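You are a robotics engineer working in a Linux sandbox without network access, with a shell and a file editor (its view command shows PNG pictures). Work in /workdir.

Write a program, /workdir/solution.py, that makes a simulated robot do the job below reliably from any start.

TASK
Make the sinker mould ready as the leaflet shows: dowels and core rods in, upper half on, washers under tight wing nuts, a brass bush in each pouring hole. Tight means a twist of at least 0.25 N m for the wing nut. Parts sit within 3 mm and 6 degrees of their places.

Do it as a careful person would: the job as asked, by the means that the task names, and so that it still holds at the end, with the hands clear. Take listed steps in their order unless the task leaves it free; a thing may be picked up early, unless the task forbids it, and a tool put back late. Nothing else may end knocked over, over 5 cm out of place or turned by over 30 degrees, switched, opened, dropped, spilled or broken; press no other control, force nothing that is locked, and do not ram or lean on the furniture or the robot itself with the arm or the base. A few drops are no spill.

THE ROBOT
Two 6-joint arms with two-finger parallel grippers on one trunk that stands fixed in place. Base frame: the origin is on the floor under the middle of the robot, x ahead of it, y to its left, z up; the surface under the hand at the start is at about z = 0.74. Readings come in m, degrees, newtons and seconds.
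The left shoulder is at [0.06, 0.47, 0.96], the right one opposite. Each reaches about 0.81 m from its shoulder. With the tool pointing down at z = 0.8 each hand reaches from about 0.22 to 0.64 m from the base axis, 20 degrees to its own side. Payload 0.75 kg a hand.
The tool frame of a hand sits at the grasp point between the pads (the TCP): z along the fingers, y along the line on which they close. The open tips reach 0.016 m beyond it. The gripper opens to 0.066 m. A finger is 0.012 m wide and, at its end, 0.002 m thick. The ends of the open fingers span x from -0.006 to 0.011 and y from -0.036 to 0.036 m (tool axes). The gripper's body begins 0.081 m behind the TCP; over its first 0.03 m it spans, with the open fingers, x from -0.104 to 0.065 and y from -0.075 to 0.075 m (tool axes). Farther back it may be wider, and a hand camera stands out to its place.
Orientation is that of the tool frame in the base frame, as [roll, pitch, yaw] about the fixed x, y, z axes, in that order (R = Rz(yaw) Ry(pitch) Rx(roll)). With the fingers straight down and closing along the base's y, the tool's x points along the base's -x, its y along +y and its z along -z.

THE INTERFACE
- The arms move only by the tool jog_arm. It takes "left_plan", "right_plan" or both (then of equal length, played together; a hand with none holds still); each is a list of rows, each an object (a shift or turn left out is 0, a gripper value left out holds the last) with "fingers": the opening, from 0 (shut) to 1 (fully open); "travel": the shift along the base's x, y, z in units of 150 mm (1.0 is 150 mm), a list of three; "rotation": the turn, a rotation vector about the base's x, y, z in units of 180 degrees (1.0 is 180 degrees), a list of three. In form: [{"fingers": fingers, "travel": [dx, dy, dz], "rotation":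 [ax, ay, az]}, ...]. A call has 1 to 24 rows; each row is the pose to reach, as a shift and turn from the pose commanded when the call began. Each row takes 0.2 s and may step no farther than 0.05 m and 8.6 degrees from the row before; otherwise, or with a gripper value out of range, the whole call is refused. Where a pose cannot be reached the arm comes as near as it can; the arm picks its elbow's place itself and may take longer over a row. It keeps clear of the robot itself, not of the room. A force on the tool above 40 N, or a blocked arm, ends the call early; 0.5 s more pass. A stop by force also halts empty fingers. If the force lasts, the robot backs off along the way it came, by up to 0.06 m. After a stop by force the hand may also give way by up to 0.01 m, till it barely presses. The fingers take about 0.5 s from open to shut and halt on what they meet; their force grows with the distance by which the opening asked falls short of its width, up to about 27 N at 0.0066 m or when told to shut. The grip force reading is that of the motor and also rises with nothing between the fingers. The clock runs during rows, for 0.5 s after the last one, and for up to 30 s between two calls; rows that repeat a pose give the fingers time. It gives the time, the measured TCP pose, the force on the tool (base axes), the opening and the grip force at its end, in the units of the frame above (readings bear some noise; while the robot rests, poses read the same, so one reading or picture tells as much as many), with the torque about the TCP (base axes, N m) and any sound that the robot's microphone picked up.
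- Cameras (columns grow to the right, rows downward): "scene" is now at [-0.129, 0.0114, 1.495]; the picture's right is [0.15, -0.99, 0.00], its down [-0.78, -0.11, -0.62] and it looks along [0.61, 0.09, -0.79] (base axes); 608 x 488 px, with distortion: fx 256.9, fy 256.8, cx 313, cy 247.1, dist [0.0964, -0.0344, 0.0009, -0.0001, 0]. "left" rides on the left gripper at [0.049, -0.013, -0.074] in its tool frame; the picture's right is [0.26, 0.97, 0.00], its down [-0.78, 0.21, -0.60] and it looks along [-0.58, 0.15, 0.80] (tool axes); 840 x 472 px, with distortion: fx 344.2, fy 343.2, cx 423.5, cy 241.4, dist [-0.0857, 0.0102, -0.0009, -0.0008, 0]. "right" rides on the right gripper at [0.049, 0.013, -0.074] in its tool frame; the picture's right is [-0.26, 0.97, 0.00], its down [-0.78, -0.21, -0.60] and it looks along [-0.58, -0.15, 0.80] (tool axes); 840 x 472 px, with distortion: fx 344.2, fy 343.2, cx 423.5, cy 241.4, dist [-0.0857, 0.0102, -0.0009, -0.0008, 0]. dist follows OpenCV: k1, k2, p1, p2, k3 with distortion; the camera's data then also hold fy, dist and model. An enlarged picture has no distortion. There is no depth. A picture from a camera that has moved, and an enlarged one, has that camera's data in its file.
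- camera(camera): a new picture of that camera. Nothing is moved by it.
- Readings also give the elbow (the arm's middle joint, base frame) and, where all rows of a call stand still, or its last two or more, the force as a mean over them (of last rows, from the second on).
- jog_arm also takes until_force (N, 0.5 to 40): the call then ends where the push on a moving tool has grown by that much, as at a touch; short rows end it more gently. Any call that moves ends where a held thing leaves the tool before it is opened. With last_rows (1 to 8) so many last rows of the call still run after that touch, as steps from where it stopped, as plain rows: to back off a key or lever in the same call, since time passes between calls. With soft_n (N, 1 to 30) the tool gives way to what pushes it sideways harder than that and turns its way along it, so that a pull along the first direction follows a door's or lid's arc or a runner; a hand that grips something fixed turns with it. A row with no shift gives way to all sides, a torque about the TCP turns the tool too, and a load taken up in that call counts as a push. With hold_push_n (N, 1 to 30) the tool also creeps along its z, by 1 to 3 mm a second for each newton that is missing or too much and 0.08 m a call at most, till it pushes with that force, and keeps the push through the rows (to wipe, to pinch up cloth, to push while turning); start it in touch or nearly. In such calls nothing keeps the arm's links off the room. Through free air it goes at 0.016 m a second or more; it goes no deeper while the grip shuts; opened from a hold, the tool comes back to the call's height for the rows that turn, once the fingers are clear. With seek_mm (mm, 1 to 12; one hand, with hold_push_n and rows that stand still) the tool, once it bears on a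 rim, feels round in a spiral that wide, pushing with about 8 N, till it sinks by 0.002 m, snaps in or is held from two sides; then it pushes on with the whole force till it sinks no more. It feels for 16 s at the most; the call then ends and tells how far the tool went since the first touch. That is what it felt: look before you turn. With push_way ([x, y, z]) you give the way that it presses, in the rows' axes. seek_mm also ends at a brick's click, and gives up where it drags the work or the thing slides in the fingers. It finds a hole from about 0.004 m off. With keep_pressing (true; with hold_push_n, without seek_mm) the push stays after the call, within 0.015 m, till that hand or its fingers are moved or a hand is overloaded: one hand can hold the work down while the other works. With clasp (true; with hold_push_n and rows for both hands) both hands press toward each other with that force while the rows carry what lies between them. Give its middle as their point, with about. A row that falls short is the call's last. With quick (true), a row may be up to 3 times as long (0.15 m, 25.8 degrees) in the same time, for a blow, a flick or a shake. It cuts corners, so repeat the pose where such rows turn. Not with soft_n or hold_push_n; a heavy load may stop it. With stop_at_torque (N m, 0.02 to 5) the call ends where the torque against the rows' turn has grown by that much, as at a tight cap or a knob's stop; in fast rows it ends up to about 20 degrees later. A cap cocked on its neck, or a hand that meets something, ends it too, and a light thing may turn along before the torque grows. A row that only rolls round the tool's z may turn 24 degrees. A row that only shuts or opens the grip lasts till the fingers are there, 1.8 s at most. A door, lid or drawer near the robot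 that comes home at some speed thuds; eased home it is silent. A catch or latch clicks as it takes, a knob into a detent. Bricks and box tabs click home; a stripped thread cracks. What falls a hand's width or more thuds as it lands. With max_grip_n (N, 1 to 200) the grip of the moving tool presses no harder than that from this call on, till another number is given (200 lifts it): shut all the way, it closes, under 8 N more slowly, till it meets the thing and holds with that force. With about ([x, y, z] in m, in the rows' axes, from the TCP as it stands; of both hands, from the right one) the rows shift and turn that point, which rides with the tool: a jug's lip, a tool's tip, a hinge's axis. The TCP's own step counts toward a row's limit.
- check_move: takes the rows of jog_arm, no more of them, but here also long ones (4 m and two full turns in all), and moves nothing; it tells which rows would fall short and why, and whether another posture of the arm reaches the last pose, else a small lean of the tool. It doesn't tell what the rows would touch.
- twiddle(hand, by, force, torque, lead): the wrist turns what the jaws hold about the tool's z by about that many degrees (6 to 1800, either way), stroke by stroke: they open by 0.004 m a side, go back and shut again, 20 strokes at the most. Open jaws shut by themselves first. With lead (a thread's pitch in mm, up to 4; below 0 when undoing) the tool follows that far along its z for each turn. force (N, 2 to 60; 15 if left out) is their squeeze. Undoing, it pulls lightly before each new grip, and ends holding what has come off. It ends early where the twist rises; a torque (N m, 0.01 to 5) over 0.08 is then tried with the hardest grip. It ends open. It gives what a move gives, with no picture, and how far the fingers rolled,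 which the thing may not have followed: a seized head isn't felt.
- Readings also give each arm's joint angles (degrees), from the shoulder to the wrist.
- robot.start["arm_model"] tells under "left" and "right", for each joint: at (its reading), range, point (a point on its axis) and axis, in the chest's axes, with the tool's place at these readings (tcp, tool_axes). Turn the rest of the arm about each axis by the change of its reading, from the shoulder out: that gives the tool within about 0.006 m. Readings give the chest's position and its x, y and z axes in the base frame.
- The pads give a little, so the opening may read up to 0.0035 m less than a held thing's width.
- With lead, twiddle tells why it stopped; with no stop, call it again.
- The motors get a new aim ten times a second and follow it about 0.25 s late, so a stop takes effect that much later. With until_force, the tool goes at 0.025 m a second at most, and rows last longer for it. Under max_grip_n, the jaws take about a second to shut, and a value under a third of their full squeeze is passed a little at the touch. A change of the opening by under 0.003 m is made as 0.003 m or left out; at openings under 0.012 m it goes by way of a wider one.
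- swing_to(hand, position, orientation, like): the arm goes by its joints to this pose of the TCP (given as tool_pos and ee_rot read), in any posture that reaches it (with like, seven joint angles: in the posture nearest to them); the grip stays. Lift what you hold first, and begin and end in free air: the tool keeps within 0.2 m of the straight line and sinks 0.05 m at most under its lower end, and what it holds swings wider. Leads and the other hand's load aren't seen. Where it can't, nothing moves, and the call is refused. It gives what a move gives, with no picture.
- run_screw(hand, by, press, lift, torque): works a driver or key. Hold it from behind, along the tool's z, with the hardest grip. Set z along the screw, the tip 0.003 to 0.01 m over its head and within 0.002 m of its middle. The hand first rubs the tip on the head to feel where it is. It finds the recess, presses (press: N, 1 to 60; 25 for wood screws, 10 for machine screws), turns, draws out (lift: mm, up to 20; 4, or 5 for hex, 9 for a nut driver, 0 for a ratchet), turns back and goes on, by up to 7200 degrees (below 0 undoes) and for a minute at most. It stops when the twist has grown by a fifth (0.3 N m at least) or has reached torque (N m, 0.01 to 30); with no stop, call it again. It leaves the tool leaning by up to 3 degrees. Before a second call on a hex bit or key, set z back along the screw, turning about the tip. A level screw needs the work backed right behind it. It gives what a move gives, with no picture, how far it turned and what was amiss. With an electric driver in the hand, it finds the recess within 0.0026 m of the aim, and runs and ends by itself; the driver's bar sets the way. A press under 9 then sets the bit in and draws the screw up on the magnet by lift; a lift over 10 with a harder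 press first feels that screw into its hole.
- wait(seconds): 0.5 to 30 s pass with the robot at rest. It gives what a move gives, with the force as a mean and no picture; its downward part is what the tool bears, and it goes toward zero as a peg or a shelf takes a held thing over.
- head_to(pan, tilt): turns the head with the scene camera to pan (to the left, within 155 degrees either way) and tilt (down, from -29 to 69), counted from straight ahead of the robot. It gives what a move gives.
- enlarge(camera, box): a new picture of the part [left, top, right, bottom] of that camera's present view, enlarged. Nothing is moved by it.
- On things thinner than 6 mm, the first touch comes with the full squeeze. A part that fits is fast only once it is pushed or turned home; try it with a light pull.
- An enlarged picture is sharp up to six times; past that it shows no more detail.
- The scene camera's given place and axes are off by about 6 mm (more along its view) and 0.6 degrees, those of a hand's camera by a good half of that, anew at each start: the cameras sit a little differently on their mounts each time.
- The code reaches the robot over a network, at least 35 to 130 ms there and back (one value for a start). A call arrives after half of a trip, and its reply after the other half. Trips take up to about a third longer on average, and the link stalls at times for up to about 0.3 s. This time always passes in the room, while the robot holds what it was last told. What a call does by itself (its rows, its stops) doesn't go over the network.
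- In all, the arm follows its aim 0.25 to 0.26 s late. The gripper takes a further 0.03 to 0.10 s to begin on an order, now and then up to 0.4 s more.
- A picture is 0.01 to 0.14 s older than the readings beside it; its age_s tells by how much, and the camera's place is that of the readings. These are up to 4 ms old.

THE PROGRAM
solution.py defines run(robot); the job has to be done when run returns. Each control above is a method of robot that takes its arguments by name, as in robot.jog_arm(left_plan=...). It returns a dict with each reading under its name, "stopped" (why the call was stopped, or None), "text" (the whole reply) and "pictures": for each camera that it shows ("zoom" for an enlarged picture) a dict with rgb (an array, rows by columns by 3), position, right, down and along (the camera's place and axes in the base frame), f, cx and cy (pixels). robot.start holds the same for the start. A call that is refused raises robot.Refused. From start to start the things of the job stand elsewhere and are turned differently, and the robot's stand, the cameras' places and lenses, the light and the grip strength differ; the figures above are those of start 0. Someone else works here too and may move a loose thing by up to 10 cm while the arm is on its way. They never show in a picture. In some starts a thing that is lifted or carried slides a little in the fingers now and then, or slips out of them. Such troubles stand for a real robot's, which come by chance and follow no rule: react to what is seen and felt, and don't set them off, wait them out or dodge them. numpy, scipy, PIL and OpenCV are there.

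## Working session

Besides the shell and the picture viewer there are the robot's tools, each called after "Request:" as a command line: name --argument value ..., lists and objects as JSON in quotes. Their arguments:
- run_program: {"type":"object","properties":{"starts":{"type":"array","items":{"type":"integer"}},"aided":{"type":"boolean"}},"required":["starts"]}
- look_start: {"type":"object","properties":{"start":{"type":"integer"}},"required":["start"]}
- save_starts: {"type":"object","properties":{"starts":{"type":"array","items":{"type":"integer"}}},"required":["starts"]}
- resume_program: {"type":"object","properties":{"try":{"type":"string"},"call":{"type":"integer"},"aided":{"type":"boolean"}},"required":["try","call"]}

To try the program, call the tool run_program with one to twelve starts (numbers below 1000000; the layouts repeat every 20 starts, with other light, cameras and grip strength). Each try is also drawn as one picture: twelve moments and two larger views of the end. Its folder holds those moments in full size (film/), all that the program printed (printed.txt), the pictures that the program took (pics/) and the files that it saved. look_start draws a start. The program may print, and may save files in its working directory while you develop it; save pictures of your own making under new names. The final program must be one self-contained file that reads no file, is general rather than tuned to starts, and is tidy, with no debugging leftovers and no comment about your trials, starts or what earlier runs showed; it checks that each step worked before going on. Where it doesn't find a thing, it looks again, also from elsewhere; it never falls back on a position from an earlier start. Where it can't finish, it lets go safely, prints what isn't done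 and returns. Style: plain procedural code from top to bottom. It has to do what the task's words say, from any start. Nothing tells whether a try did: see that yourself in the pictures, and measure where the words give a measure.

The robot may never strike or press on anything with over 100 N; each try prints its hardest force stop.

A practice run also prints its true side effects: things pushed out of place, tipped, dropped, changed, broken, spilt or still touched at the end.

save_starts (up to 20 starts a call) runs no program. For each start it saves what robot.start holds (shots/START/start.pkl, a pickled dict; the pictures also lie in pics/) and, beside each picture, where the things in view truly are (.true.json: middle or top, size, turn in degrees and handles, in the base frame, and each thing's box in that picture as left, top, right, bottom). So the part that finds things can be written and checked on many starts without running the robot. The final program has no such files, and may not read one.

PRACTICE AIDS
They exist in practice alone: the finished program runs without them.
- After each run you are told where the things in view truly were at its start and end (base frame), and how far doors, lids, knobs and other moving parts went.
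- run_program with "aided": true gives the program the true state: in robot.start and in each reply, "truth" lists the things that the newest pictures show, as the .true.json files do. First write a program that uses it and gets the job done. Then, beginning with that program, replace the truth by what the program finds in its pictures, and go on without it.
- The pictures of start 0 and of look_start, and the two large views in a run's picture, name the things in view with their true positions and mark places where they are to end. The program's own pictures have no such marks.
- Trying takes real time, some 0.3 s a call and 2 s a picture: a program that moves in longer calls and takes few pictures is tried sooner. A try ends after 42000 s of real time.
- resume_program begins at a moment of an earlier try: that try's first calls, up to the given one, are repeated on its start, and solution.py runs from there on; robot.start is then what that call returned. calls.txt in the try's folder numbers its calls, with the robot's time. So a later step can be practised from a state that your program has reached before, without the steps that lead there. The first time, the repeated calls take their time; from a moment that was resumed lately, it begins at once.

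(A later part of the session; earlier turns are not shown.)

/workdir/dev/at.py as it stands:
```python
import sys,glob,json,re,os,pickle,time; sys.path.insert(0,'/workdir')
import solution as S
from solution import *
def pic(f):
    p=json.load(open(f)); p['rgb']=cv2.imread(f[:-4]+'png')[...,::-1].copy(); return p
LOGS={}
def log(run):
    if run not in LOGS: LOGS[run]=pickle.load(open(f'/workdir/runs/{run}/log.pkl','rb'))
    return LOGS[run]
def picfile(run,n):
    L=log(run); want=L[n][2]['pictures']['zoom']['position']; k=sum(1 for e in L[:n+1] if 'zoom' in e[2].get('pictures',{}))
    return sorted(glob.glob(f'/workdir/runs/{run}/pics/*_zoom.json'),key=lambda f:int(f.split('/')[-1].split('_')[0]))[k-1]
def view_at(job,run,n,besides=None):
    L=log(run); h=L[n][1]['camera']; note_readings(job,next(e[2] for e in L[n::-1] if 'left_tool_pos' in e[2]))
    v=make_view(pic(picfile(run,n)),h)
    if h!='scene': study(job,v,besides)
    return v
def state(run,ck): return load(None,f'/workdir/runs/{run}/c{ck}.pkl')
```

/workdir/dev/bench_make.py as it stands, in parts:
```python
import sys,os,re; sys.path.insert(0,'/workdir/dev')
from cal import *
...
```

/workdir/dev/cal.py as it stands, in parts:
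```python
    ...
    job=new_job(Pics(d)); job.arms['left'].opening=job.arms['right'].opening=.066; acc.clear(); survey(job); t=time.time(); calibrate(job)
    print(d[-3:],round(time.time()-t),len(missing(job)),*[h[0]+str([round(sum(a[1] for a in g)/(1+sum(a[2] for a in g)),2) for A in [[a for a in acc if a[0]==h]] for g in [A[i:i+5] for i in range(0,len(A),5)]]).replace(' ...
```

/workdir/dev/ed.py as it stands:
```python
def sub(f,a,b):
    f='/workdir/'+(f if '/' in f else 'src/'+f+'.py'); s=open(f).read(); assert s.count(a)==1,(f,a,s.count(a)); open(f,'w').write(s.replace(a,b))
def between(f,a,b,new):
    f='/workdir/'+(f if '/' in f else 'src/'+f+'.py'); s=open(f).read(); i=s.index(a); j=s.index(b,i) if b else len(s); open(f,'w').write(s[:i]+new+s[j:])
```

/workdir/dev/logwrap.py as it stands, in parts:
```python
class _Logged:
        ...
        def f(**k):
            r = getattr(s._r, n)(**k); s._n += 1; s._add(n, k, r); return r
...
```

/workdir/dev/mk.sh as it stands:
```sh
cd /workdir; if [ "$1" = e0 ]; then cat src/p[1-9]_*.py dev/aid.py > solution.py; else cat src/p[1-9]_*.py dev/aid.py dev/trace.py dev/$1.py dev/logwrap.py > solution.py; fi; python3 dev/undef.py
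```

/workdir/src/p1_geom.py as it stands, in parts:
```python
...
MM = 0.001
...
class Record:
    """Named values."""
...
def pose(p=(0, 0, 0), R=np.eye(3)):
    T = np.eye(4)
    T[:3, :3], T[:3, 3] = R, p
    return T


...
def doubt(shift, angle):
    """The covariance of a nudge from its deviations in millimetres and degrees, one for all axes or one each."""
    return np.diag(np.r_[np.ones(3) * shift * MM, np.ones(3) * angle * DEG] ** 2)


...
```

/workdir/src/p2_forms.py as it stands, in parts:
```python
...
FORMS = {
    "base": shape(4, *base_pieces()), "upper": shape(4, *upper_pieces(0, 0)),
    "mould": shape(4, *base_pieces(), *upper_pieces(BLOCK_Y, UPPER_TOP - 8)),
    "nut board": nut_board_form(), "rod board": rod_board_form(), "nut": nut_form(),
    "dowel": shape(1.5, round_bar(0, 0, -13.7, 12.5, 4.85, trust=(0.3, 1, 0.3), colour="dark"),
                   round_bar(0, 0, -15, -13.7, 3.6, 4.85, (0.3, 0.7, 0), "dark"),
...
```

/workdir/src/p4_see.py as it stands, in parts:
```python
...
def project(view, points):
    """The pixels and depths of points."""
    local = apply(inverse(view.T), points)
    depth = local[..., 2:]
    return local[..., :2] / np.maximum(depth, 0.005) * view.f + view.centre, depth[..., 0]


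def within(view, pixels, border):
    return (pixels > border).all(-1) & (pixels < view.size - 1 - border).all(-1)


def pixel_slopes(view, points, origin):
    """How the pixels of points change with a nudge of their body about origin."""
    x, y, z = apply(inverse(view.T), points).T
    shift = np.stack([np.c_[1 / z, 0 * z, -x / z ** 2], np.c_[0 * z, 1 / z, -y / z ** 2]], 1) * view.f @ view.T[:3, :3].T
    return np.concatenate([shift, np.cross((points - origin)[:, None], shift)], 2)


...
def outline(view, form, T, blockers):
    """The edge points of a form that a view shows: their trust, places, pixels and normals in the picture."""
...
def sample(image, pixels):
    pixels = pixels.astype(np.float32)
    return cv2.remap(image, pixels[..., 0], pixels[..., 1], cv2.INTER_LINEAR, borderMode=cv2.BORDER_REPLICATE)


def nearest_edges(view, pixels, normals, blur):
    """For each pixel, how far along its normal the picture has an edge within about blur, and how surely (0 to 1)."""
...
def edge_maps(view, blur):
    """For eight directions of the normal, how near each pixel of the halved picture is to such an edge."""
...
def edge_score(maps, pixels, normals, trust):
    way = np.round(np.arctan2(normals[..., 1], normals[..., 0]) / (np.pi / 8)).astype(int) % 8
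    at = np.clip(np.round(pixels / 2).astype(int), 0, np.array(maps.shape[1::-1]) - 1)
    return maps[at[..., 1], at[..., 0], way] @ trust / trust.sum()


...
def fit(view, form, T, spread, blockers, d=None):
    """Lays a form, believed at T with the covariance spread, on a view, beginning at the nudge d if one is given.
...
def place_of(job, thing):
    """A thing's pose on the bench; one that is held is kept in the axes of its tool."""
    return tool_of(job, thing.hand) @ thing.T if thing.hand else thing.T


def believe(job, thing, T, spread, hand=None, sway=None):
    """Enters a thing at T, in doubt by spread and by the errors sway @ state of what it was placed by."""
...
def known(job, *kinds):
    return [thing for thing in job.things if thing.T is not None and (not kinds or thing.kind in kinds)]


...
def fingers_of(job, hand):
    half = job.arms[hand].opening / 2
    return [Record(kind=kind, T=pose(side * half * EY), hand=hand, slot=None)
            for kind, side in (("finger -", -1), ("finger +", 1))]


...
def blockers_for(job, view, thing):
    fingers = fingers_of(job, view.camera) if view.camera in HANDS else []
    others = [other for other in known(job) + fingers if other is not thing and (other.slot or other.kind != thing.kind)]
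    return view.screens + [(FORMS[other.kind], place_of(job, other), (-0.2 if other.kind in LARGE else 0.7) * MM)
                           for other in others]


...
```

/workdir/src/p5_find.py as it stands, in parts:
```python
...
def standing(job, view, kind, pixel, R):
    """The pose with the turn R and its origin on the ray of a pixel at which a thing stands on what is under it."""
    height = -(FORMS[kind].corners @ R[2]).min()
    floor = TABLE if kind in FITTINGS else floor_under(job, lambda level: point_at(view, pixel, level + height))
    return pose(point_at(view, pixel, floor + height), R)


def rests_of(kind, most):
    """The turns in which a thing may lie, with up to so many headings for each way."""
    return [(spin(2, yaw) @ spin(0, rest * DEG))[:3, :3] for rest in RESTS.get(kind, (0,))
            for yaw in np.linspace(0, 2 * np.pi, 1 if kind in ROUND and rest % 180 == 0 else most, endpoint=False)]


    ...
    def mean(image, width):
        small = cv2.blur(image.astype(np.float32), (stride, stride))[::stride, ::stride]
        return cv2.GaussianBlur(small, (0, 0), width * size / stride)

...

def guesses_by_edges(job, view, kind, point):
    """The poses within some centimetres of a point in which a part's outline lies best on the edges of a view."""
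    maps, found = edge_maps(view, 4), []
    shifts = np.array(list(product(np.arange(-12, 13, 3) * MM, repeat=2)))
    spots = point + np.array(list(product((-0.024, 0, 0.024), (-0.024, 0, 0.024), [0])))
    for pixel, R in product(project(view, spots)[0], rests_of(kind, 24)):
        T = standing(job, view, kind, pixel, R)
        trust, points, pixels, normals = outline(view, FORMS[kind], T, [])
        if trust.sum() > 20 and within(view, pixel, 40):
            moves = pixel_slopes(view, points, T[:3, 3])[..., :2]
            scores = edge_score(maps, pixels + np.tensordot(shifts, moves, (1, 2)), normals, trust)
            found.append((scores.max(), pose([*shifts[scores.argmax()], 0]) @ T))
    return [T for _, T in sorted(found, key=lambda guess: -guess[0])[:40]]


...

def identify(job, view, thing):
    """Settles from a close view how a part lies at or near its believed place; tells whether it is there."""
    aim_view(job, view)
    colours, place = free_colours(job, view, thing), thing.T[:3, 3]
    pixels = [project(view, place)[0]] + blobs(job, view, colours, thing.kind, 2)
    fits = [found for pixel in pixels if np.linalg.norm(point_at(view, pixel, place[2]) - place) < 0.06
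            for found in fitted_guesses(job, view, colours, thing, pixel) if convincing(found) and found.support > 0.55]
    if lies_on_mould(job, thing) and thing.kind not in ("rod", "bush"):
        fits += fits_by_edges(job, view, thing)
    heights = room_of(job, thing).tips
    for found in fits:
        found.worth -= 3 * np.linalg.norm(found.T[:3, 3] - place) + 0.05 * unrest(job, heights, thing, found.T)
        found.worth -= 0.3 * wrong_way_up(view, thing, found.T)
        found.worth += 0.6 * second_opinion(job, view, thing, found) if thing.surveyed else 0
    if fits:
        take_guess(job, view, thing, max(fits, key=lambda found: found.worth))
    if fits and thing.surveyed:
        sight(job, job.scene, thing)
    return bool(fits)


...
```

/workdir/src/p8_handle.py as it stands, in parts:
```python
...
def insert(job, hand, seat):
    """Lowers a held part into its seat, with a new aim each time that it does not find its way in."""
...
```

```bash
cd /workdir && python3 - <<'E'
import sys; sys.path.insert(0,'dev')
from ed import *
between('p5_find','def guesses_by_edges','def identify','''def unexplained(job, view, thing):
    """A mask of the pixels of a hand's view that are not on the outline of anything known but the given thing."""
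    mask = np.ones(view.size[::-1], np.float32)
    for other in known(job) + fingers_of(job, view.camera):
        if other is not thing:
            _, _, pixels, normals = outline(view, FORMS[other.kind], place_of(job, other), blockers_for(job, view, other))
            for pixel, along in zip(pixels, 9 * normals[:, ::-1] * [1, -1]):
                cv2.line(mask, np.int32(pixel - along), np.int32(pixel + along), 0, 5)
    return mask


def guesses_by_edges(job, view, mask, thing):
    """The poses within some centimetres of a part's believed place that lay its outline best on the edges in a mask."""
    edge_maps(view, 1)
    maps = edge_maps(Record(edges={0: view.edges[0] * cv2.pyrDown(mask)[..., None] ** 4}), 4)
    shifts, found = np.array(list(product(np.arange(-12, 13, 3) * MM, repeat=2))), []
    spots = thing.T[:3, 3] + np.array(list(product((-0.024, 0, 0.024), (-0.024, 0, 0.024), [0])))
    for pixel, R in product(project(view, spots)[0], rests_of(thing.kind, 24)):
        T = standing(job, view, thing.kind, pixel, R)
        trust, points, pixels, normals = outline(view, FORMS[thing.kind], T, [])
        if within(view, pixel, 40) and trust.sum() > 20:
            moves = pixel_slopes(view, points, T[:3, 3])[..., :2]
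            scores = edge_score(maps, pixels + np.tensordot(shifts, moves, (1, 2)), normals, trust)
            found.append((scores.max(), standing(job, view, thing.kind, pixel + moves.mean(0) @ shifts[scores.argmax()], R)))
    return [T for _, T in sorted(found, key=lambda guess: -guess[0])[:40]]


def fits_by_edges(job, view, thing):
    """The fits of a part that explain edges which nothing else does; on the mould, its colour does not stand out."""
    form, blockers, mask, fits = FORMS[thing.kind], blockers_for(job, view, thing), unexplained(job, view, thing), []
    for T in guesses_by_edges(job, view, mask, thing):
        spread = doubt(np.array([2, 2, 1.5]), np.array([4, 4, 8]))
        found = fit(view, form, T, spread, blockers)
        if found:
            trust, _, pixels, normals = outline(view, form, found.T, blockers)
            fresh = trust * sample(mask, pixels[None])[0]
            share = fresh @ nearest_edges(view, pixels, normals, 1.2)[1] / (0.7 * fresh.sum() + 0.3 * outline(view, form, found.T, [])[0].sum())
            found.worth, found.guess, found.spread = 0.4 + 2 * share, T, spread
            fits += [found] * int(share > LEAST)
    return fits


''')
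E
cat > /tmp/t.py <<'E'
import sys; sys.path.insert(0,'/workdir/dev')
from at import *
S.LEAST=0
for run,ck,i,ns,ps in (('037_start116',877,14,(801,803,805,807),([.4238,-.0574,.7947],[.4005,-.0649,.798],[.40,0,.798])),('037_start122',994,13,(951,953,955),([.3315,-.0173,.798],[.33,.02,.798],[.35,.06,.798]))):
  job=state(run,ck); th=job.things[i]
  for n in ns:
    th.T=None; v=view_at(job,run,n)
    for p in ps:
        believe(job,th,pose(p),doubt(5,5)); th.surveyed=False; t=time.time()
        o=[(round((f.worth-.4)/2,2),round(f.support,2),k,(f.T[:3,3]*1e3).round().astype(int).tolist(),f.T[2,2].round(1)) for k,f in enumerate(fits_by_edges(job,v,th))]
        print(n,'%.1f'%(time.time()-t),str(sorted(o)[::-1][:4]).replace('np.float64','').replace('(','').replace(')',''))
E
bash dev/mk.sh e0; python3 /tmp/t.py
```

```text
UNDEFINED LEAST in fits_by_edges
801 3.4 [0.66, 0.68, 1, [423, -57, 795], -0.0, 0.66, 0.68, 0, [423, -57, 796], -0.0, 0.64, 0.65, 5, [423, -57, 796], 0.0, 0.62, 0.64, 2, [423, -57, 796], -0.0]
801 2.6 [0.66, 0.7, 1, [422, -57, 796], -0.0, 0.65, 0.68, 0, [423, -57, 796], -0.0, 0.63, 0.66, 36, [422, -57, 796], 0.0, 0.61, 0.64, 2, [423, -57, 796], -0.0]
801 2.4 [0.52, 0.59, 7, [379, 27, 797], -1.0, 0.52, 0.59, 6, [379, 27, 797], -1.0, 0.44, 0.5, 18, [390, 15, 796], 0.0, 0.44, 0.5, 14, [390, 15, 797], 0.0]
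803 2.5 [0.52, 0.61, 13, [422, -56, 796], 0.0, 0.37, 0.54, 8, [426, -51, 760], 1.0, 0.37, 0.54, 7, [426, -51, 760], 1.0, 0.36, 0.45, 29, [423, -72, 795], -0.2]
803 2.7 [0.49, 0.61, 21, [422, -56, 795], 0.0, 0.49, 0.61, 4, [422, -56, 796], -0.0, 0.34, 0.4, 3, [425, -73, 799], -1.0, 0.34, 0.4, 2, [425, -73, 799], -1.0]
803 2.8 [0.33, 0.39, 13, [388, 10, 796], -0.1, 0.32, 0.39, 26, [388, 12, 795], -0.2, 0.32, 0.37, 3, [393, 8, 798], 1.0, 0.32, 0.37, 2, [393, 8, 798], 1.0]
805 2.9 [0.57, 0.66, 3, [423, -56, 795], 0.0, 0.56, 0.65, 0, [423, -56, 795], 0.0, 0.5, 0.56, 33, [422, -56, 795], -0.0, 0.34, 0.44, 5, [426, -70, 796], -1.0]
805 2.5 [0.55, 0.66, 0, [423, -56, 795], 0.0, 0.55, 0.65, 6, [423, -56, 795], 0.0, 0.48, 0.56, 13, [422, -56, 796], -0.0, 0.37, 0.45, 38, [425, -61, 796], 0.1]
805 2.5 [0.49, 0.58, 38, [377, 16, 799], 1.0, 0.49, 0.58, 37, [377, 16, 799], 1.0, 0.38, 0.42, 30, [391, 9, 797], 1.0, 0.38, 0.42, 29, [391, 9, 797], 1.0]
807 2.4 [0.7, 0.75, 1, [423, -57, 796], 0.0, 0.68, 0.72, 0, [423, -57, 796], 0.0, 0.64, 0.69, 21, [423, -57, 796], 0.0, 0.43, 0.52, 39, [412, -58, 796], -1.0]
807 2.5 [0.7, 0.76, 1, [423, -57, 796], 0.0, 0.69, 0.75, 0, [423, -57, 796], 0.0, 0.68, 0.74, 10, [423, -57, 796], 0.0, 0.46, 0.53, 7, [412, -58, 796], -1.0]
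807 2.5 [0.4, 0.43, 21, [377, 23, 796], -0.0, 0.39, 0.39, 4, [387, 15, 796], 0.0, 0.39, 0.39, 0, [387, 15, 796], 0.0, 0.38, 0.51, 25, [371, 33, 796], -1.0]
951 2.7 [0.55, 0.63, 1, [355, -12, 795], 0.0, 0.53, 0.62, 0, [355, -11, 795], 0.1, 0.5, 0.51, 2, [355, -9, 794], 0.1, 0.47, 0.49, 22, [355, -6, 797], 0.2]
951 2.7 [0.53, 0.61, 0, [356, -11, 795], 0.1, 0.51, 0.6, 1, [355, -11, 795], 0.0, 0.5, 0.53, 2, [356, -9, 795], 0.1, 0.44, 0.51, 5, [355, -2, 795], 0.2]
951 2.3 [0.46, 0.51, 3, [357, 74, 797], 0.1, 0.46, 0.51, 1, [358, 74, 795], 0.1, 0.45, 0.5, 0, [357, 74, 795], 0.1, 0.44, 0.51, 10, [357, 73, 797], 0.1]
953 2.2 [0.53, 0.57, 2, [355, -12, 794], 0.0, 0.5, 0.53, 8, [354, -9, 798], 0.1, 0.44, 0.49, 14, [354, -2, 796], 0.1, 0.43, 0.48, 35, [369, -34, 758], 0.1]
953 2.2 [0.49, 0.54, 2, [355, -12, 793], 0.0, 0.45, 0.66, 16, [359, -24, 758], -0.0, 0.44, 0.49, 5, [354, -1, 797], 0.1, 0.44, 0.48, 13, [353, -11, 795], -0.1]
953 0.4 []
955 2.2 [0.55, 0.62, 1, [356, -11, 795], 0.0, 0.54, 0.62, 0, [355, -11, 795], 0.0, 0.48, 0.49, 2, [355, -9, 795], 0.1, 0.47, 0.52, 25, [355, -6, 797], 0.2]
955 2.1 [0.52, 0.62, 0, [356, -11, 795], 0.0, 0.51, 0.62, 1, [356, -11, 795], 0.0, 0.47, 0.49, 2, [355, -7, 794], 0.1, 0.44, 0.53, 5, [355, -6, 797], 0.2]
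955 2.4 [0.46, 0.51, 1, [357, 74, 796], 0.1, 0.45, 0.51, 10, [357, 74, 796], 0.1, 0.45, 0.51, 5, [357, 74, 796], 0.1, 0.45, 0.5, 0, [357, 74, 796], 0.1]
```

```bash
cd /workdir && ls && wc -l src/*.py
```

```text
bench
data
dev
m.png
pics
runs
shots
show_true.py
solution.py
src
src_bak18
src_bak32
src_bak33
src_bak36
src_bak37
start0
   167 src/p1_geom.py
   100 src/p2_forms.py
   120 src/p3_arm.py
   357 src/p4_see.py
   410 src/p5_find.py
   385 src/p6_plan.py
   167 src/p7_move.py
   471 src/p8_handle.py
   358 src/p9_job.py
  2535 total
```

```bash
cd /workdir && cat src/p1_geom.py src/p2_forms.py src/p3_arm.py
```

```text
"""Makes the sinker mould ready.

Everything on the bench is a wire model that is laid on the edges in the pictures. One Kalman filter holds
the places of the things together with the errors of the cameras and of the arms' readings. Each part is
taken to its seat by the cheapest chain of grips, and is set down on the way where it has to be turned up
or passed to the other hand.
"""
from itertools import product

import cv2
import numpy as np
from scipy.spatial.transform import Rotation

MM = 0.001
DEG = np.pi / 180
TABLE = 0.74
EX, EY, EZ = np.eye(3)
HANDS = ("left", "right")


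class Record:
    """Named values."""

    def __init__(self, **values):
        vars(self).update(values)


class Trouble(Exception):
    """A step did not go as it should."""


# ---------------------------------------------------------------- poses

def unit(v):
    return v / np.maximum(np.linalg.norm(v, axis=-1, keepdims=True), 1e-12)


def turn(vector):
    return cv2.Rodrigues(np.asarray(vector, float))[0]


def turn_of(R):
    return Rotation.from_matrix(R).as_rotvec()


def pose(p=(0, 0, 0), R=np.eye(3)):
    T = np.eye(4)
    T[:3, :3], T[:3, 3] = R, p
    return T


def spin(axis, angle):
    """Poses turned by one angle or many about the x (0), y (1) or z (2) axis."""
    T = np.zeros(np.shape(angle) + (4, 4))
    i, j = (axis + 1) % 3, (axis + 2) % 3
    T[..., i, i] = T[..., j, j] = np.cos(angle)
    T[..., j, i], T[..., i, j] = np.sin(angle), -np.sin(angle)
    T[..., axis, axis] = T[..., 3, 3] = 1
    return T


def inverse(T):
    return pose(-T[:3, :3].T @ T[:3, 3], T[:3, :3].T)


def apply(T, points):
    return np.asarray(points) @ T[:3, :3].T + T[:3, 3]


def nudge(T, d):
    """T shifted by d[:3] and turned about its own origin by d[3:], both in the outer axes."""
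    return pose(T[:3, 3] + d[:3], turn(d[3:]) @ T[:3, :3])


def gap(A, B):
    """The nudge that takes B to A."""
    return np.r_[A[:3, 3] - B[:3, 3], turn_of(A[:3, :3] @ B[:3, :3].T)]


def lever(start, end):
    """Restates a nudge about the point start as one about the point end."""
    M = np.eye(6)
    M[:3, 3:] = np.cross(np.eye(3), end - start).T
    return M


def both(R):
    """Restates a nudge given in the axes R in the outer axes."""
    return np.kron(np.eye(2), R)


def raised(T, height):
    return pose(EZ * height) @ T


def yaw_of(T):
    return np.arctan2(T[1, 0], T[0, 0])


def angle_between(a, b):
    return np.arccos(np.clip(a @ b, -1, 1))


def doubt(shift, angle):
    """The covariance of a nudge from its deviations in millimetres and degrees, one for all axes or one each."""
    return np.diag(np.r_[np.ones(3) * shift * MM, np.ones(3) * angle * DEG] ** 2)


# ---------------------------------------------------------------- wire models (millimetres)

def loft(lo, hi, smooth=False, trust=(1, 1, 1), colour=None):
    """A convex solid between two polygons; trust weighs its lower, side and upper edges."""
    lo, hi = np.array(lo, float) * MM, np.array(hi, float) * MM
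    middle = (lo + hi).mean(0) / 2
    lo2, hi2 = np.roll(lo, -1, 0), np.roll(hi, -1, 0)
    normals = np.vstack([np.cross(hi2 - lo, hi - lo2), np.cross(lo, lo2).sum(0), np.cross(hi, hi2).sum(0)])
    anchors = np.vstack([(lo + lo2 + hi + hi2) / 4, lo.mean(0), hi.mean(0)])
    normals = unit(normals) * np.sign((normals * (anchors - middle)).sum(1, keepdims=True))
    edges = []
    for i in range(len(lo)):
        edges += [(lo[i], lo2[i], normals[i], normals[-2], True, trust[0]),
                  (lo[i], hi[i], normals[i], normals[(i - 1) % len(lo)], not smooth, trust[1]),
                  (hi[i], hi2[i], normals[i], normals[-1], True, trust[2])]
    corners = np.vstack([lo, hi])
    return dict(edges=edges, corners=corners, normals=normals, offsets=(normals * anchors).sum(1), colour=colour,
                middle=middle, radius=np.linalg.norm(corners - middle, axis=1).max())


def box(x0, x1, y0, y1, z0, z1, trust=(1, 1, 1), colour=None):
    plan = [(x0, y0), (x1, y0), (x1, y1), (x0, y1)]
    return loft([(x, y, z0) for x, y in plan], [(x, y, z1) for x, y in plan], False, trust, colour)


def oval(x, y, z, rx, ry=None, count=24):
    a = np.arange(count) * 2 * np.pi / count
    grow = 2 / (1 + np.cos(np.pi / count))
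    return np.c_[x + grow * rx * np.cos(a), y + grow * (ry or rx) * np.sin(a), np.full(count, z)]


def round_bar(x, y, z0, z1, r0, r1=None, trust=(1, 1, 1), colour=None):
    return loft(oval(x, y, z0, r0), oval(x, y, z1, r1 or r0), True, trust, colour)


def mark(points, normal=EZ, trust=1, closed=True):
    """A line drawn on a face, such as the rim of a hole."""
    points = np.array(points, float) * MM
    ends = zip(points, np.roll(points, -1, 0) if closed else points[1:])
    return dict(edges=[(a, b, normal, normal, True, trust) for a, b in ends])


def shape(step, *pieces):
    """The pieces' solids, and their edges as points about step millimetres apart."""
    rows = []
    for piece in pieces:
        for a, b, n1, n2, sharp, trust in piece["edges"]:
            length = np.linalg.norm(b - a)
            count = int(length / (step * MM) + 0.63) or 1
            rows += [(a + (b - a) * (i + 0.5) / count, (b - a) / length, n1, n2, sharp,
                      trust * min(1, length / count / (step * MM)) ** 0.5) for i in range(count) if trust]
    names = ("point", "tangent", "n1", "n2", "sharp", "trust")
    form = Record(**{name: np.array(column) for name, column in zip(names, zip(*rows))})
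    form.solids = [piece for piece in pieces if "corners" in piece]
    form.corners = np.vstack([solid["corners"] for solid in form.solids])
    form.middle = (form.corners.min(0) + form.corners.max(0)) / 2
    form.radius = np.linalg.norm(form.corners - form.middle, axis=1).max()
    return form


# The mould base has its origin under the middle of its plate, x along the row of cavities and the ledge at -y.
BLOCK_Y, PLATE_TOP, BLOCK_TOP, UPPER_TOP, STUD_TOP = 18, 9.7, 32, 48, 60
STUD_X, DOWEL_X, DOWEL_Y = (-106, 106), (-89, 89), 15
CAVITY_X = (-68, -34, 0, 34, 68)
BOARD_TOP = 12


def base_pieces():
    y, z = BLOCK_Y, BLOCK_TOP
    pieces = [box(-130, 130, -55, 55, 0, PLATE_TOP, (0.05, 0.3, 0.5), "dark"),
              box(-84, 84, -45, y - 26, PLATE_TOP, 25, (0.1, 0.3, 0.3), "dark"),
              box(-120, 120, y - 26, y + 26, PLATE_TOP, z, (0.3, 1, 1), "grey"),
              box(-84, 84, -45, -41.5, 25, 28, (0, 0.3, 0.3))]
    for i, x in enumerate(CAVITY_X):
        pieces.append(mark(oval(x, y, z, 6.5 + 0.74 * i, 9.7 + 1.1 * i), trust=0.7))
        pieces += [mark([(x + s, y + t * 16, z), (x + s, y + t * 25, z)], trust=0.5, closed=False)
                   for s in (-2.15, 2.15) for t in (-1, 1)]
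    pieces += [round_bar(x, y, z, STUD_TOP - 0.5, 3.9, trust=(0.3, 0.7, 0.3)) for x in STUD_X]
    pieces += [mark(oval(x, y + DOWEL_Y, z, 5.1)) for x in DOWEL_X]
    pieces += [mark([(x, y - 26, 11), (x, y - 26, z - 1)], -EY, closed=False) for x in (-112, -100)]
    return pieces


def upper_pieces(y, z):
    """The upper half with its middle at y and z."""
    holes = [(x, y, 5.2) for x in CAVITY_X] + [(x, y, 4.7) for x in STUD_X] + [(x, y + DOWEL_Y, 5.3) for x in DOWEL_X]
    return [box(-120, 120, y - 26, y + 26, z - 8, z + 8, (0.3, 1, 1)),
            box(-120, 120, y - 26, y + 26, z + 7, z + 8, (0, 0, 0), "grey"),
            box(-112, -100, y - 25.9, y - 17, z + 7, z + 8.05, (0, 0, 1), "red"),
            *[mark(oval(*middle, z + 8, r)) for *middle, r in holes]]


def nut_board_form():
    return shape(6, box(-130, 130, -110, 110, 0, BOARD_TOP, (0, 0.3, 1), "wood"),
                 box(-45, 45, -25, 1, BOARD_TOP, 22, (0.2, 0.5, 0.7)),
                 *[mark(oval(x, -12, 22, 5.6), trust=1.5) for x in (-25, 25)],
                 *[round_bar(x, -65, BOARD_TOP, 16.6, 2.6, trust=(0, 0.3, 0.3)) for x in (30, 90)],
                 *[round_bar(x, -65, BOARD_TOP, top, r, trust=(0, 0, 0)) for x in (-30, -90) for top, r in ((19, 7), (23, 2.6))])


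def rod_board_form():
    return shape(6, box(-130, 130, -110, 110, 0, BOARD_TOP, (0, 0.3, 1), "wood"),
                 box(-115, 115, 52, 78, BOARD_TOP, 22, (0.2, 0.5, 0.7)),
                 box(-115, 115, -15, -9, BOARD_TOP, 16.5, (0.1, 0.3, 0.3)),
                 *[mark(oval(46 * i, 65, 22, 5.6), trust=1.5) for i in range(-2, 3)])


def nut_form():
    wing = np.array([(7.5, 0, -8.5), (18.2, 0, -0.4), (19.1, 0, 5.3), (17.3, 0, 9.2), (11.7, 0, 9.5), (6.7, 0, 0.6)])
    return shape(1.3, round_bar(0, 0, -10, -0.6, 7.8, colour="grey"),
                 *[loft(wing * [s, 1, 1] - 1.8 * EY, wing * [s, 1, 1] + 1.8 * EY, colour="grey") for s in (-1, 1)],
                 mark(oval(0, 0, -10, 4.55), -EZ, 0.7), mark(oval(0, 0, -0.6, 4.55), EZ, 0.7))


def finger_form(side):
    """One finger in the tool's axes with the jaws shut; only its tip is true enough to be fitted."""
    mirror = np.array([1, side, 1])
    tip = np.array([(-1.75, 0, 16.7), (8.1, 0, 16.7), (8.1, 1.7, 16.7), (-1.75, 1.7, 16.7)]) * mirror
    waist = np.array([(-9.75, 2.2, -6.3), (12.85, 2.4, -6.3), (12.7, 11.7, -6.3), (-9.75, 11.7, -6.3)]) * mirror
    root = 2 * waist - tip
    heel = np.array([(-27, 7, -60), (21, 7, -60), (21, 38, -60), (-27, 38, -60)]) * mirror
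    knuckle = [oval(8, -48, y, 18, count=12)[:, [0, 2, 1]] * mirror for y in (6, 28)]
    return shape(0.9, loft(waist, tip, True, (0, 1, 1)),
                 *[loft(*ends, trust=(0, 0, 0)) for ends in ((root, waist), (heel, root), knuckle)])


# A small part has its origin in its middle and z along its axis: up when it is seated, for a rod toward its tip.
FORMS = {
    "base": shape(4, *base_pieces()), "upper": shape(4, *upper_pieces(0, 0)),
    "mould": shape(4, *base_pieces(), *upper_pieces(BLOCK_Y, UPPER_TOP - 8)),
    "nut board": nut_board_form(), "rod board": rod_board_form(), "nut": nut_form(),
    "dowel": shape(1.5, round_bar(0, 0, -13.7, 12.5, 4.85, trust=(0.3, 1, 0.3), colour="dark"),
                   round_bar(0, 0, -15, -13.7, 3.6, 4.85, (0.3, 0.7, 0), "dark"),
                   round_bar(0, 0, 12.5, 15, 4.85, 3.7, (0, 1, 1), "dark")),
    "washer": shape(1.5, round_bar(0, 0, -2, 2, 10.9, colour="dark"),
                    mark(oval(0, 0, 2, 4.5), EZ, 0.5), mark(oval(0, 0, -2, 4.5), -EZ, 0.5)),
    "rod": shape(2.5, box(-6.1, 6.1, -6.1, 6.1, -44, -14.5, colour="orange"),
                 round_bar(0, 0, -14.5, 43.5, 1.8, trust=(0.3, 1, 0.7), colour="dark")),
    "bush": shape(2, round_bar(0, 0, -3.4, 11.2, 10.8, colour="brass"),
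                  round_bar(0, 0, -11, -3.4, 4.5, trust=(1, 1, 0.3), colour="brass"),
                  mark(oval(0, 0, 11.2, 9.35), EZ), mark(oval(0, 0, -11, 2.5), -EZ)),
    "finger -": finger_form(-1), "finger +": finger_form(1),
    "gripper": shape(50, box(-115, 66, -22, 22, -130, -72), box(-25, 30, -80, 80, -130, -70),
                     box(-45, 45, -45, 45, -260, -100)),
}
# The base is called the mould once the upper half is on it.
BOARDS = ("nut board", "rod board")
FITTINGS = ("base", *BOARDS, "mould")
LARGE = FITTINGS + ("upper",)
ROUND = ("bush", "dowel", "washer")
PARTS = dict(dowel=2, rod=5, upper=1, washer=2, nut=2, bush=5)

# Where the parts belong, in the axes of the base.
SEATS = {"dowel": [pose(MM * np.array([x, BLOCK_Y + DOWEL_Y, BLOCK_TOP])) for x in DOWEL_X],
         "rod": [pose(MM * np.array([x, 4.5, BLOCK_TOP])) @ spin(0, -np.pi / 2) for x in CAVITY_X],
         "upper": [pose(MM * np.array([0, BLOCK_Y, UPPER_TOP - 8]))],
         "washer": [pose(MM * np.array([x, BLOCK_Y, UPPER_TOP + 2])) for x in STUD_X],
         "nut": [pose(MM * np.array([x, BLOCK_Y, UPPER_TOP + 14])) for x in STUD_X],
         "bush": [pose(MM * np.array([x, BLOCK_Y, UPPER_TOP + 3.4])) for x in CAVITY_X]}

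# ---------------------------------------------------------------- the arms

SHOULDER = {"left": np.array([0.06, 0.47, 0.96]), "right": np.array([0.06, -0.47, 0.96])}
UPPER_ARM, FOREARM, WRIST_TO_TCP = np.array([0.06, 0, 0.3]), 0.3, 0.2
JOINT_AXES = (2, 1, 1, 0, 1, 0)
JOINT_LOW, JOINT_HIGH = np.array([[-100, -70, 20, -130, 10, -174], [100, 70, 165, 130, 124, 174]]) * DEG
LONGEST_REACH = 0.599
STIFFNESS = np.array([43, 265, 227, 10, 37, 10.4])
FRICTION_LAG = np.array([0.11, 1.1, 0.45, 0.1, 0.25, 0.15]) * DEG
DOWN = spin(1, np.pi)


def chain(hand, q):
    """The tool's pose, and a point on the axis and the axis of each joint, at the joint angles q."""
    links = (SHOULDER[hand], 0 * EX, UPPER_ARM, FOREARM * EX, 0 * EX, 0 * EX)
    T, points, axes = np.eye(4), [], []
    for link, axis, angle in zip(links, JOINT_AXES, q - [0, 0, np.pi / 2, 0, 0, 0]):
        T = T @ pose(link) @ spin(axis, angle)
        points.append(T[:3, 3])
        axes.append(T[:3, axis])
    return T @ pose(WRIST_TO_TCP * EX) @ spin(1, np.pi / 2), np.array(points), np.array(axes)


def joints_for(hand, T):
    """The joint angles for one tool pose or many, and how far the wrist then is from the shoulder."""
    wrist = T[..., :3, 3] - WRIST_TO_TCP * T[..., :3, 2] - SHOULDER[hand]
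    reach = np.linalg.norm(wrist, axis=-1)
    upper, crook = np.linalg.norm(UPPER_ARM), np.arctan2(UPPER_ARM[0], UPPER_ARM[2])
    waist = np.arctan2(wrist[..., 1], wrist[..., 0])
    shoulder = (np.arctan2(np.hypot(wrist[..., 0], wrist[..., 1]), wrist[..., 2]) - crook
                - np.arccos(np.clip((upper ** 2 + reach ** 2 - FOREARM ** 2) / (2 * upper * reach), -1, 1)))
    elbow = np.pi + crook - np.arccos(np.clip((upper ** 2 + FOREARM ** 2 - reach ** 2) / (2 * upper * FOREARM), -1, 1))
    M = spin(1, np.pi / 2 - shoulder - elbow) @ spin(2, -waist) @ T @ spin(1, -np.pi / 2)
    return np.stack([waist, shoulder, elbow, np.arctan2(M[..., 1, 0], -M[..., 2, 0]),
                     np.arccos(np.clip(M[..., 0, 0], -1, 1)), np.arctan2(M[..., 0, 1], M[..., 0, 2])], -1), reach


def yielding(hand, q, load, pull=(0, 0, 0)):
    """How far the joints give way under the arm's weight, a load (kg) and a pull (N) that the tool exerts."""
    T, points, axes = chain(hand, q)
    torque = np.zeros(6)
    for place, count, force in ((points[2], 2, 16.6 * EZ), (points[3], 3, 4.9 * EZ),
                                (T[:3, 3], 6, (0.7 + 9.8 * load) * EZ + pull)):
        torque[:count] += (axes[:count] * np.cross(place - points[:count], force)).sum(1)
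    return torque / STIFFNESS


# The filter's state: the scene camera's error, then for each arm the errors of its joints' zeros, of its stand,
# what is left over near its present posture and the error of its camera's mount, then a nudge for each thing.
SCENE = slice(0, 6)
ZEROS, STAND, LOCAL, MOUNT = ({hand: slice(6 + 24 * i + 6 * k, 12 + 24 * i + 6 * k) for i, hand in enumerate(HANDS)}
                              for k in range(4))
FIRST_THING = 54
LOCAL_DOUBT = doubt(0.45, 0.13)


def stand_of(job, hand):
    return nudge(pose(SHOULDER[hand]), job.error[STAND[hand]]) @ pose(-SHOULDER[hand])


def tool_of(job, hand, q=None):
    """Where the tool truly is when the joints read q, or now."""
    q = job.arms[hand].q if q is None else q
    return nudge(stand_of(job, hand) @ chain(hand, q + job.error[ZEROS[hand]])[0], job.error[LOCAL[hand]])


def readings_for(job, hand, T):
    """What the joints read with the tool truly at one pose or many, and the wrist's reach."""
    local = job.error[LOCAL[hand]]
    T = np.array(T)
    T[..., :3, :3] = turn(-local[3:]) @ T[..., :3, :3]
    T[..., :3, 3] -= local[:3]
    q, reach = joints_for(hand, inverse(stand_of(job, hand)) @ T)
    return q - job.error[ZEROS[hand]], reach


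def solve(job, hand, T):
    q, reach = readings_for(job, hand, T)
    if np.any(reach > LONGEST_REACH) or np.any(q < JOINT_LOW) or np.any(q > JOINT_HIGH):
        raise Trouble(f"out of the {hand} hand's reach")
    return q


def tool_sway(job, hand, point):
    """How errors of the state nudge the tool, about point."""
    T, points, axes = chain(hand, job.arms[hand].q + job.error[ZEROS[hand]])
    M = np.zeros((6, len(job.P)))
    M[:, ZEROS[hand]] = np.vstack([np.cross(axes, point - points).T, axes.T])
    M[:, STAND[hand]] = lever(SHOULDER[hand], point)
    M[:, LOCAL[hand]] = lever(T[:3, 3], point)
    return M


def loosen(job, hand, keep):
    """Forgets all but the share keep of what is known about the arm's error near its last posture."""
    part = LOCAL[hand]
    job.error[part] *= keep
    job.P[part] *= keep
    job.P[:, part] *= keep
    job.P[part, part] += (1 - keep ** 2) * LOCAL_DOUBT


def note_posture(job, hand, T):
    arm = job.arms[hand]
    moved = gap(T, arm.read)
    loosen(job, hand, np.exp(-np.linalg.norm(moved[:3]) / 0.25 - np.linalg.norm(moved[3:]) / 1.5))
    arm.read, arm.q = T, joints_for(hand, T)[0]


def read_pose(reply, hand):
    return pose(reply[hand + "_tool_pos"], Rotation.from_euler("xyz", reply[hand + "_ee_rot"], degrees=True).as_matrix())


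def note_readings(job, reply):
    for hand, arm in job.arms.items():
        note_posture(job, hand, read_pose(reply, hand))
        arm.opening, arm.force = reply[hand + "_opening"], np.array(reply[hand + "_wrist_force"])
        arm.torque = -arm.read[:3, 2] @ reply[hand + "_moment"]
```

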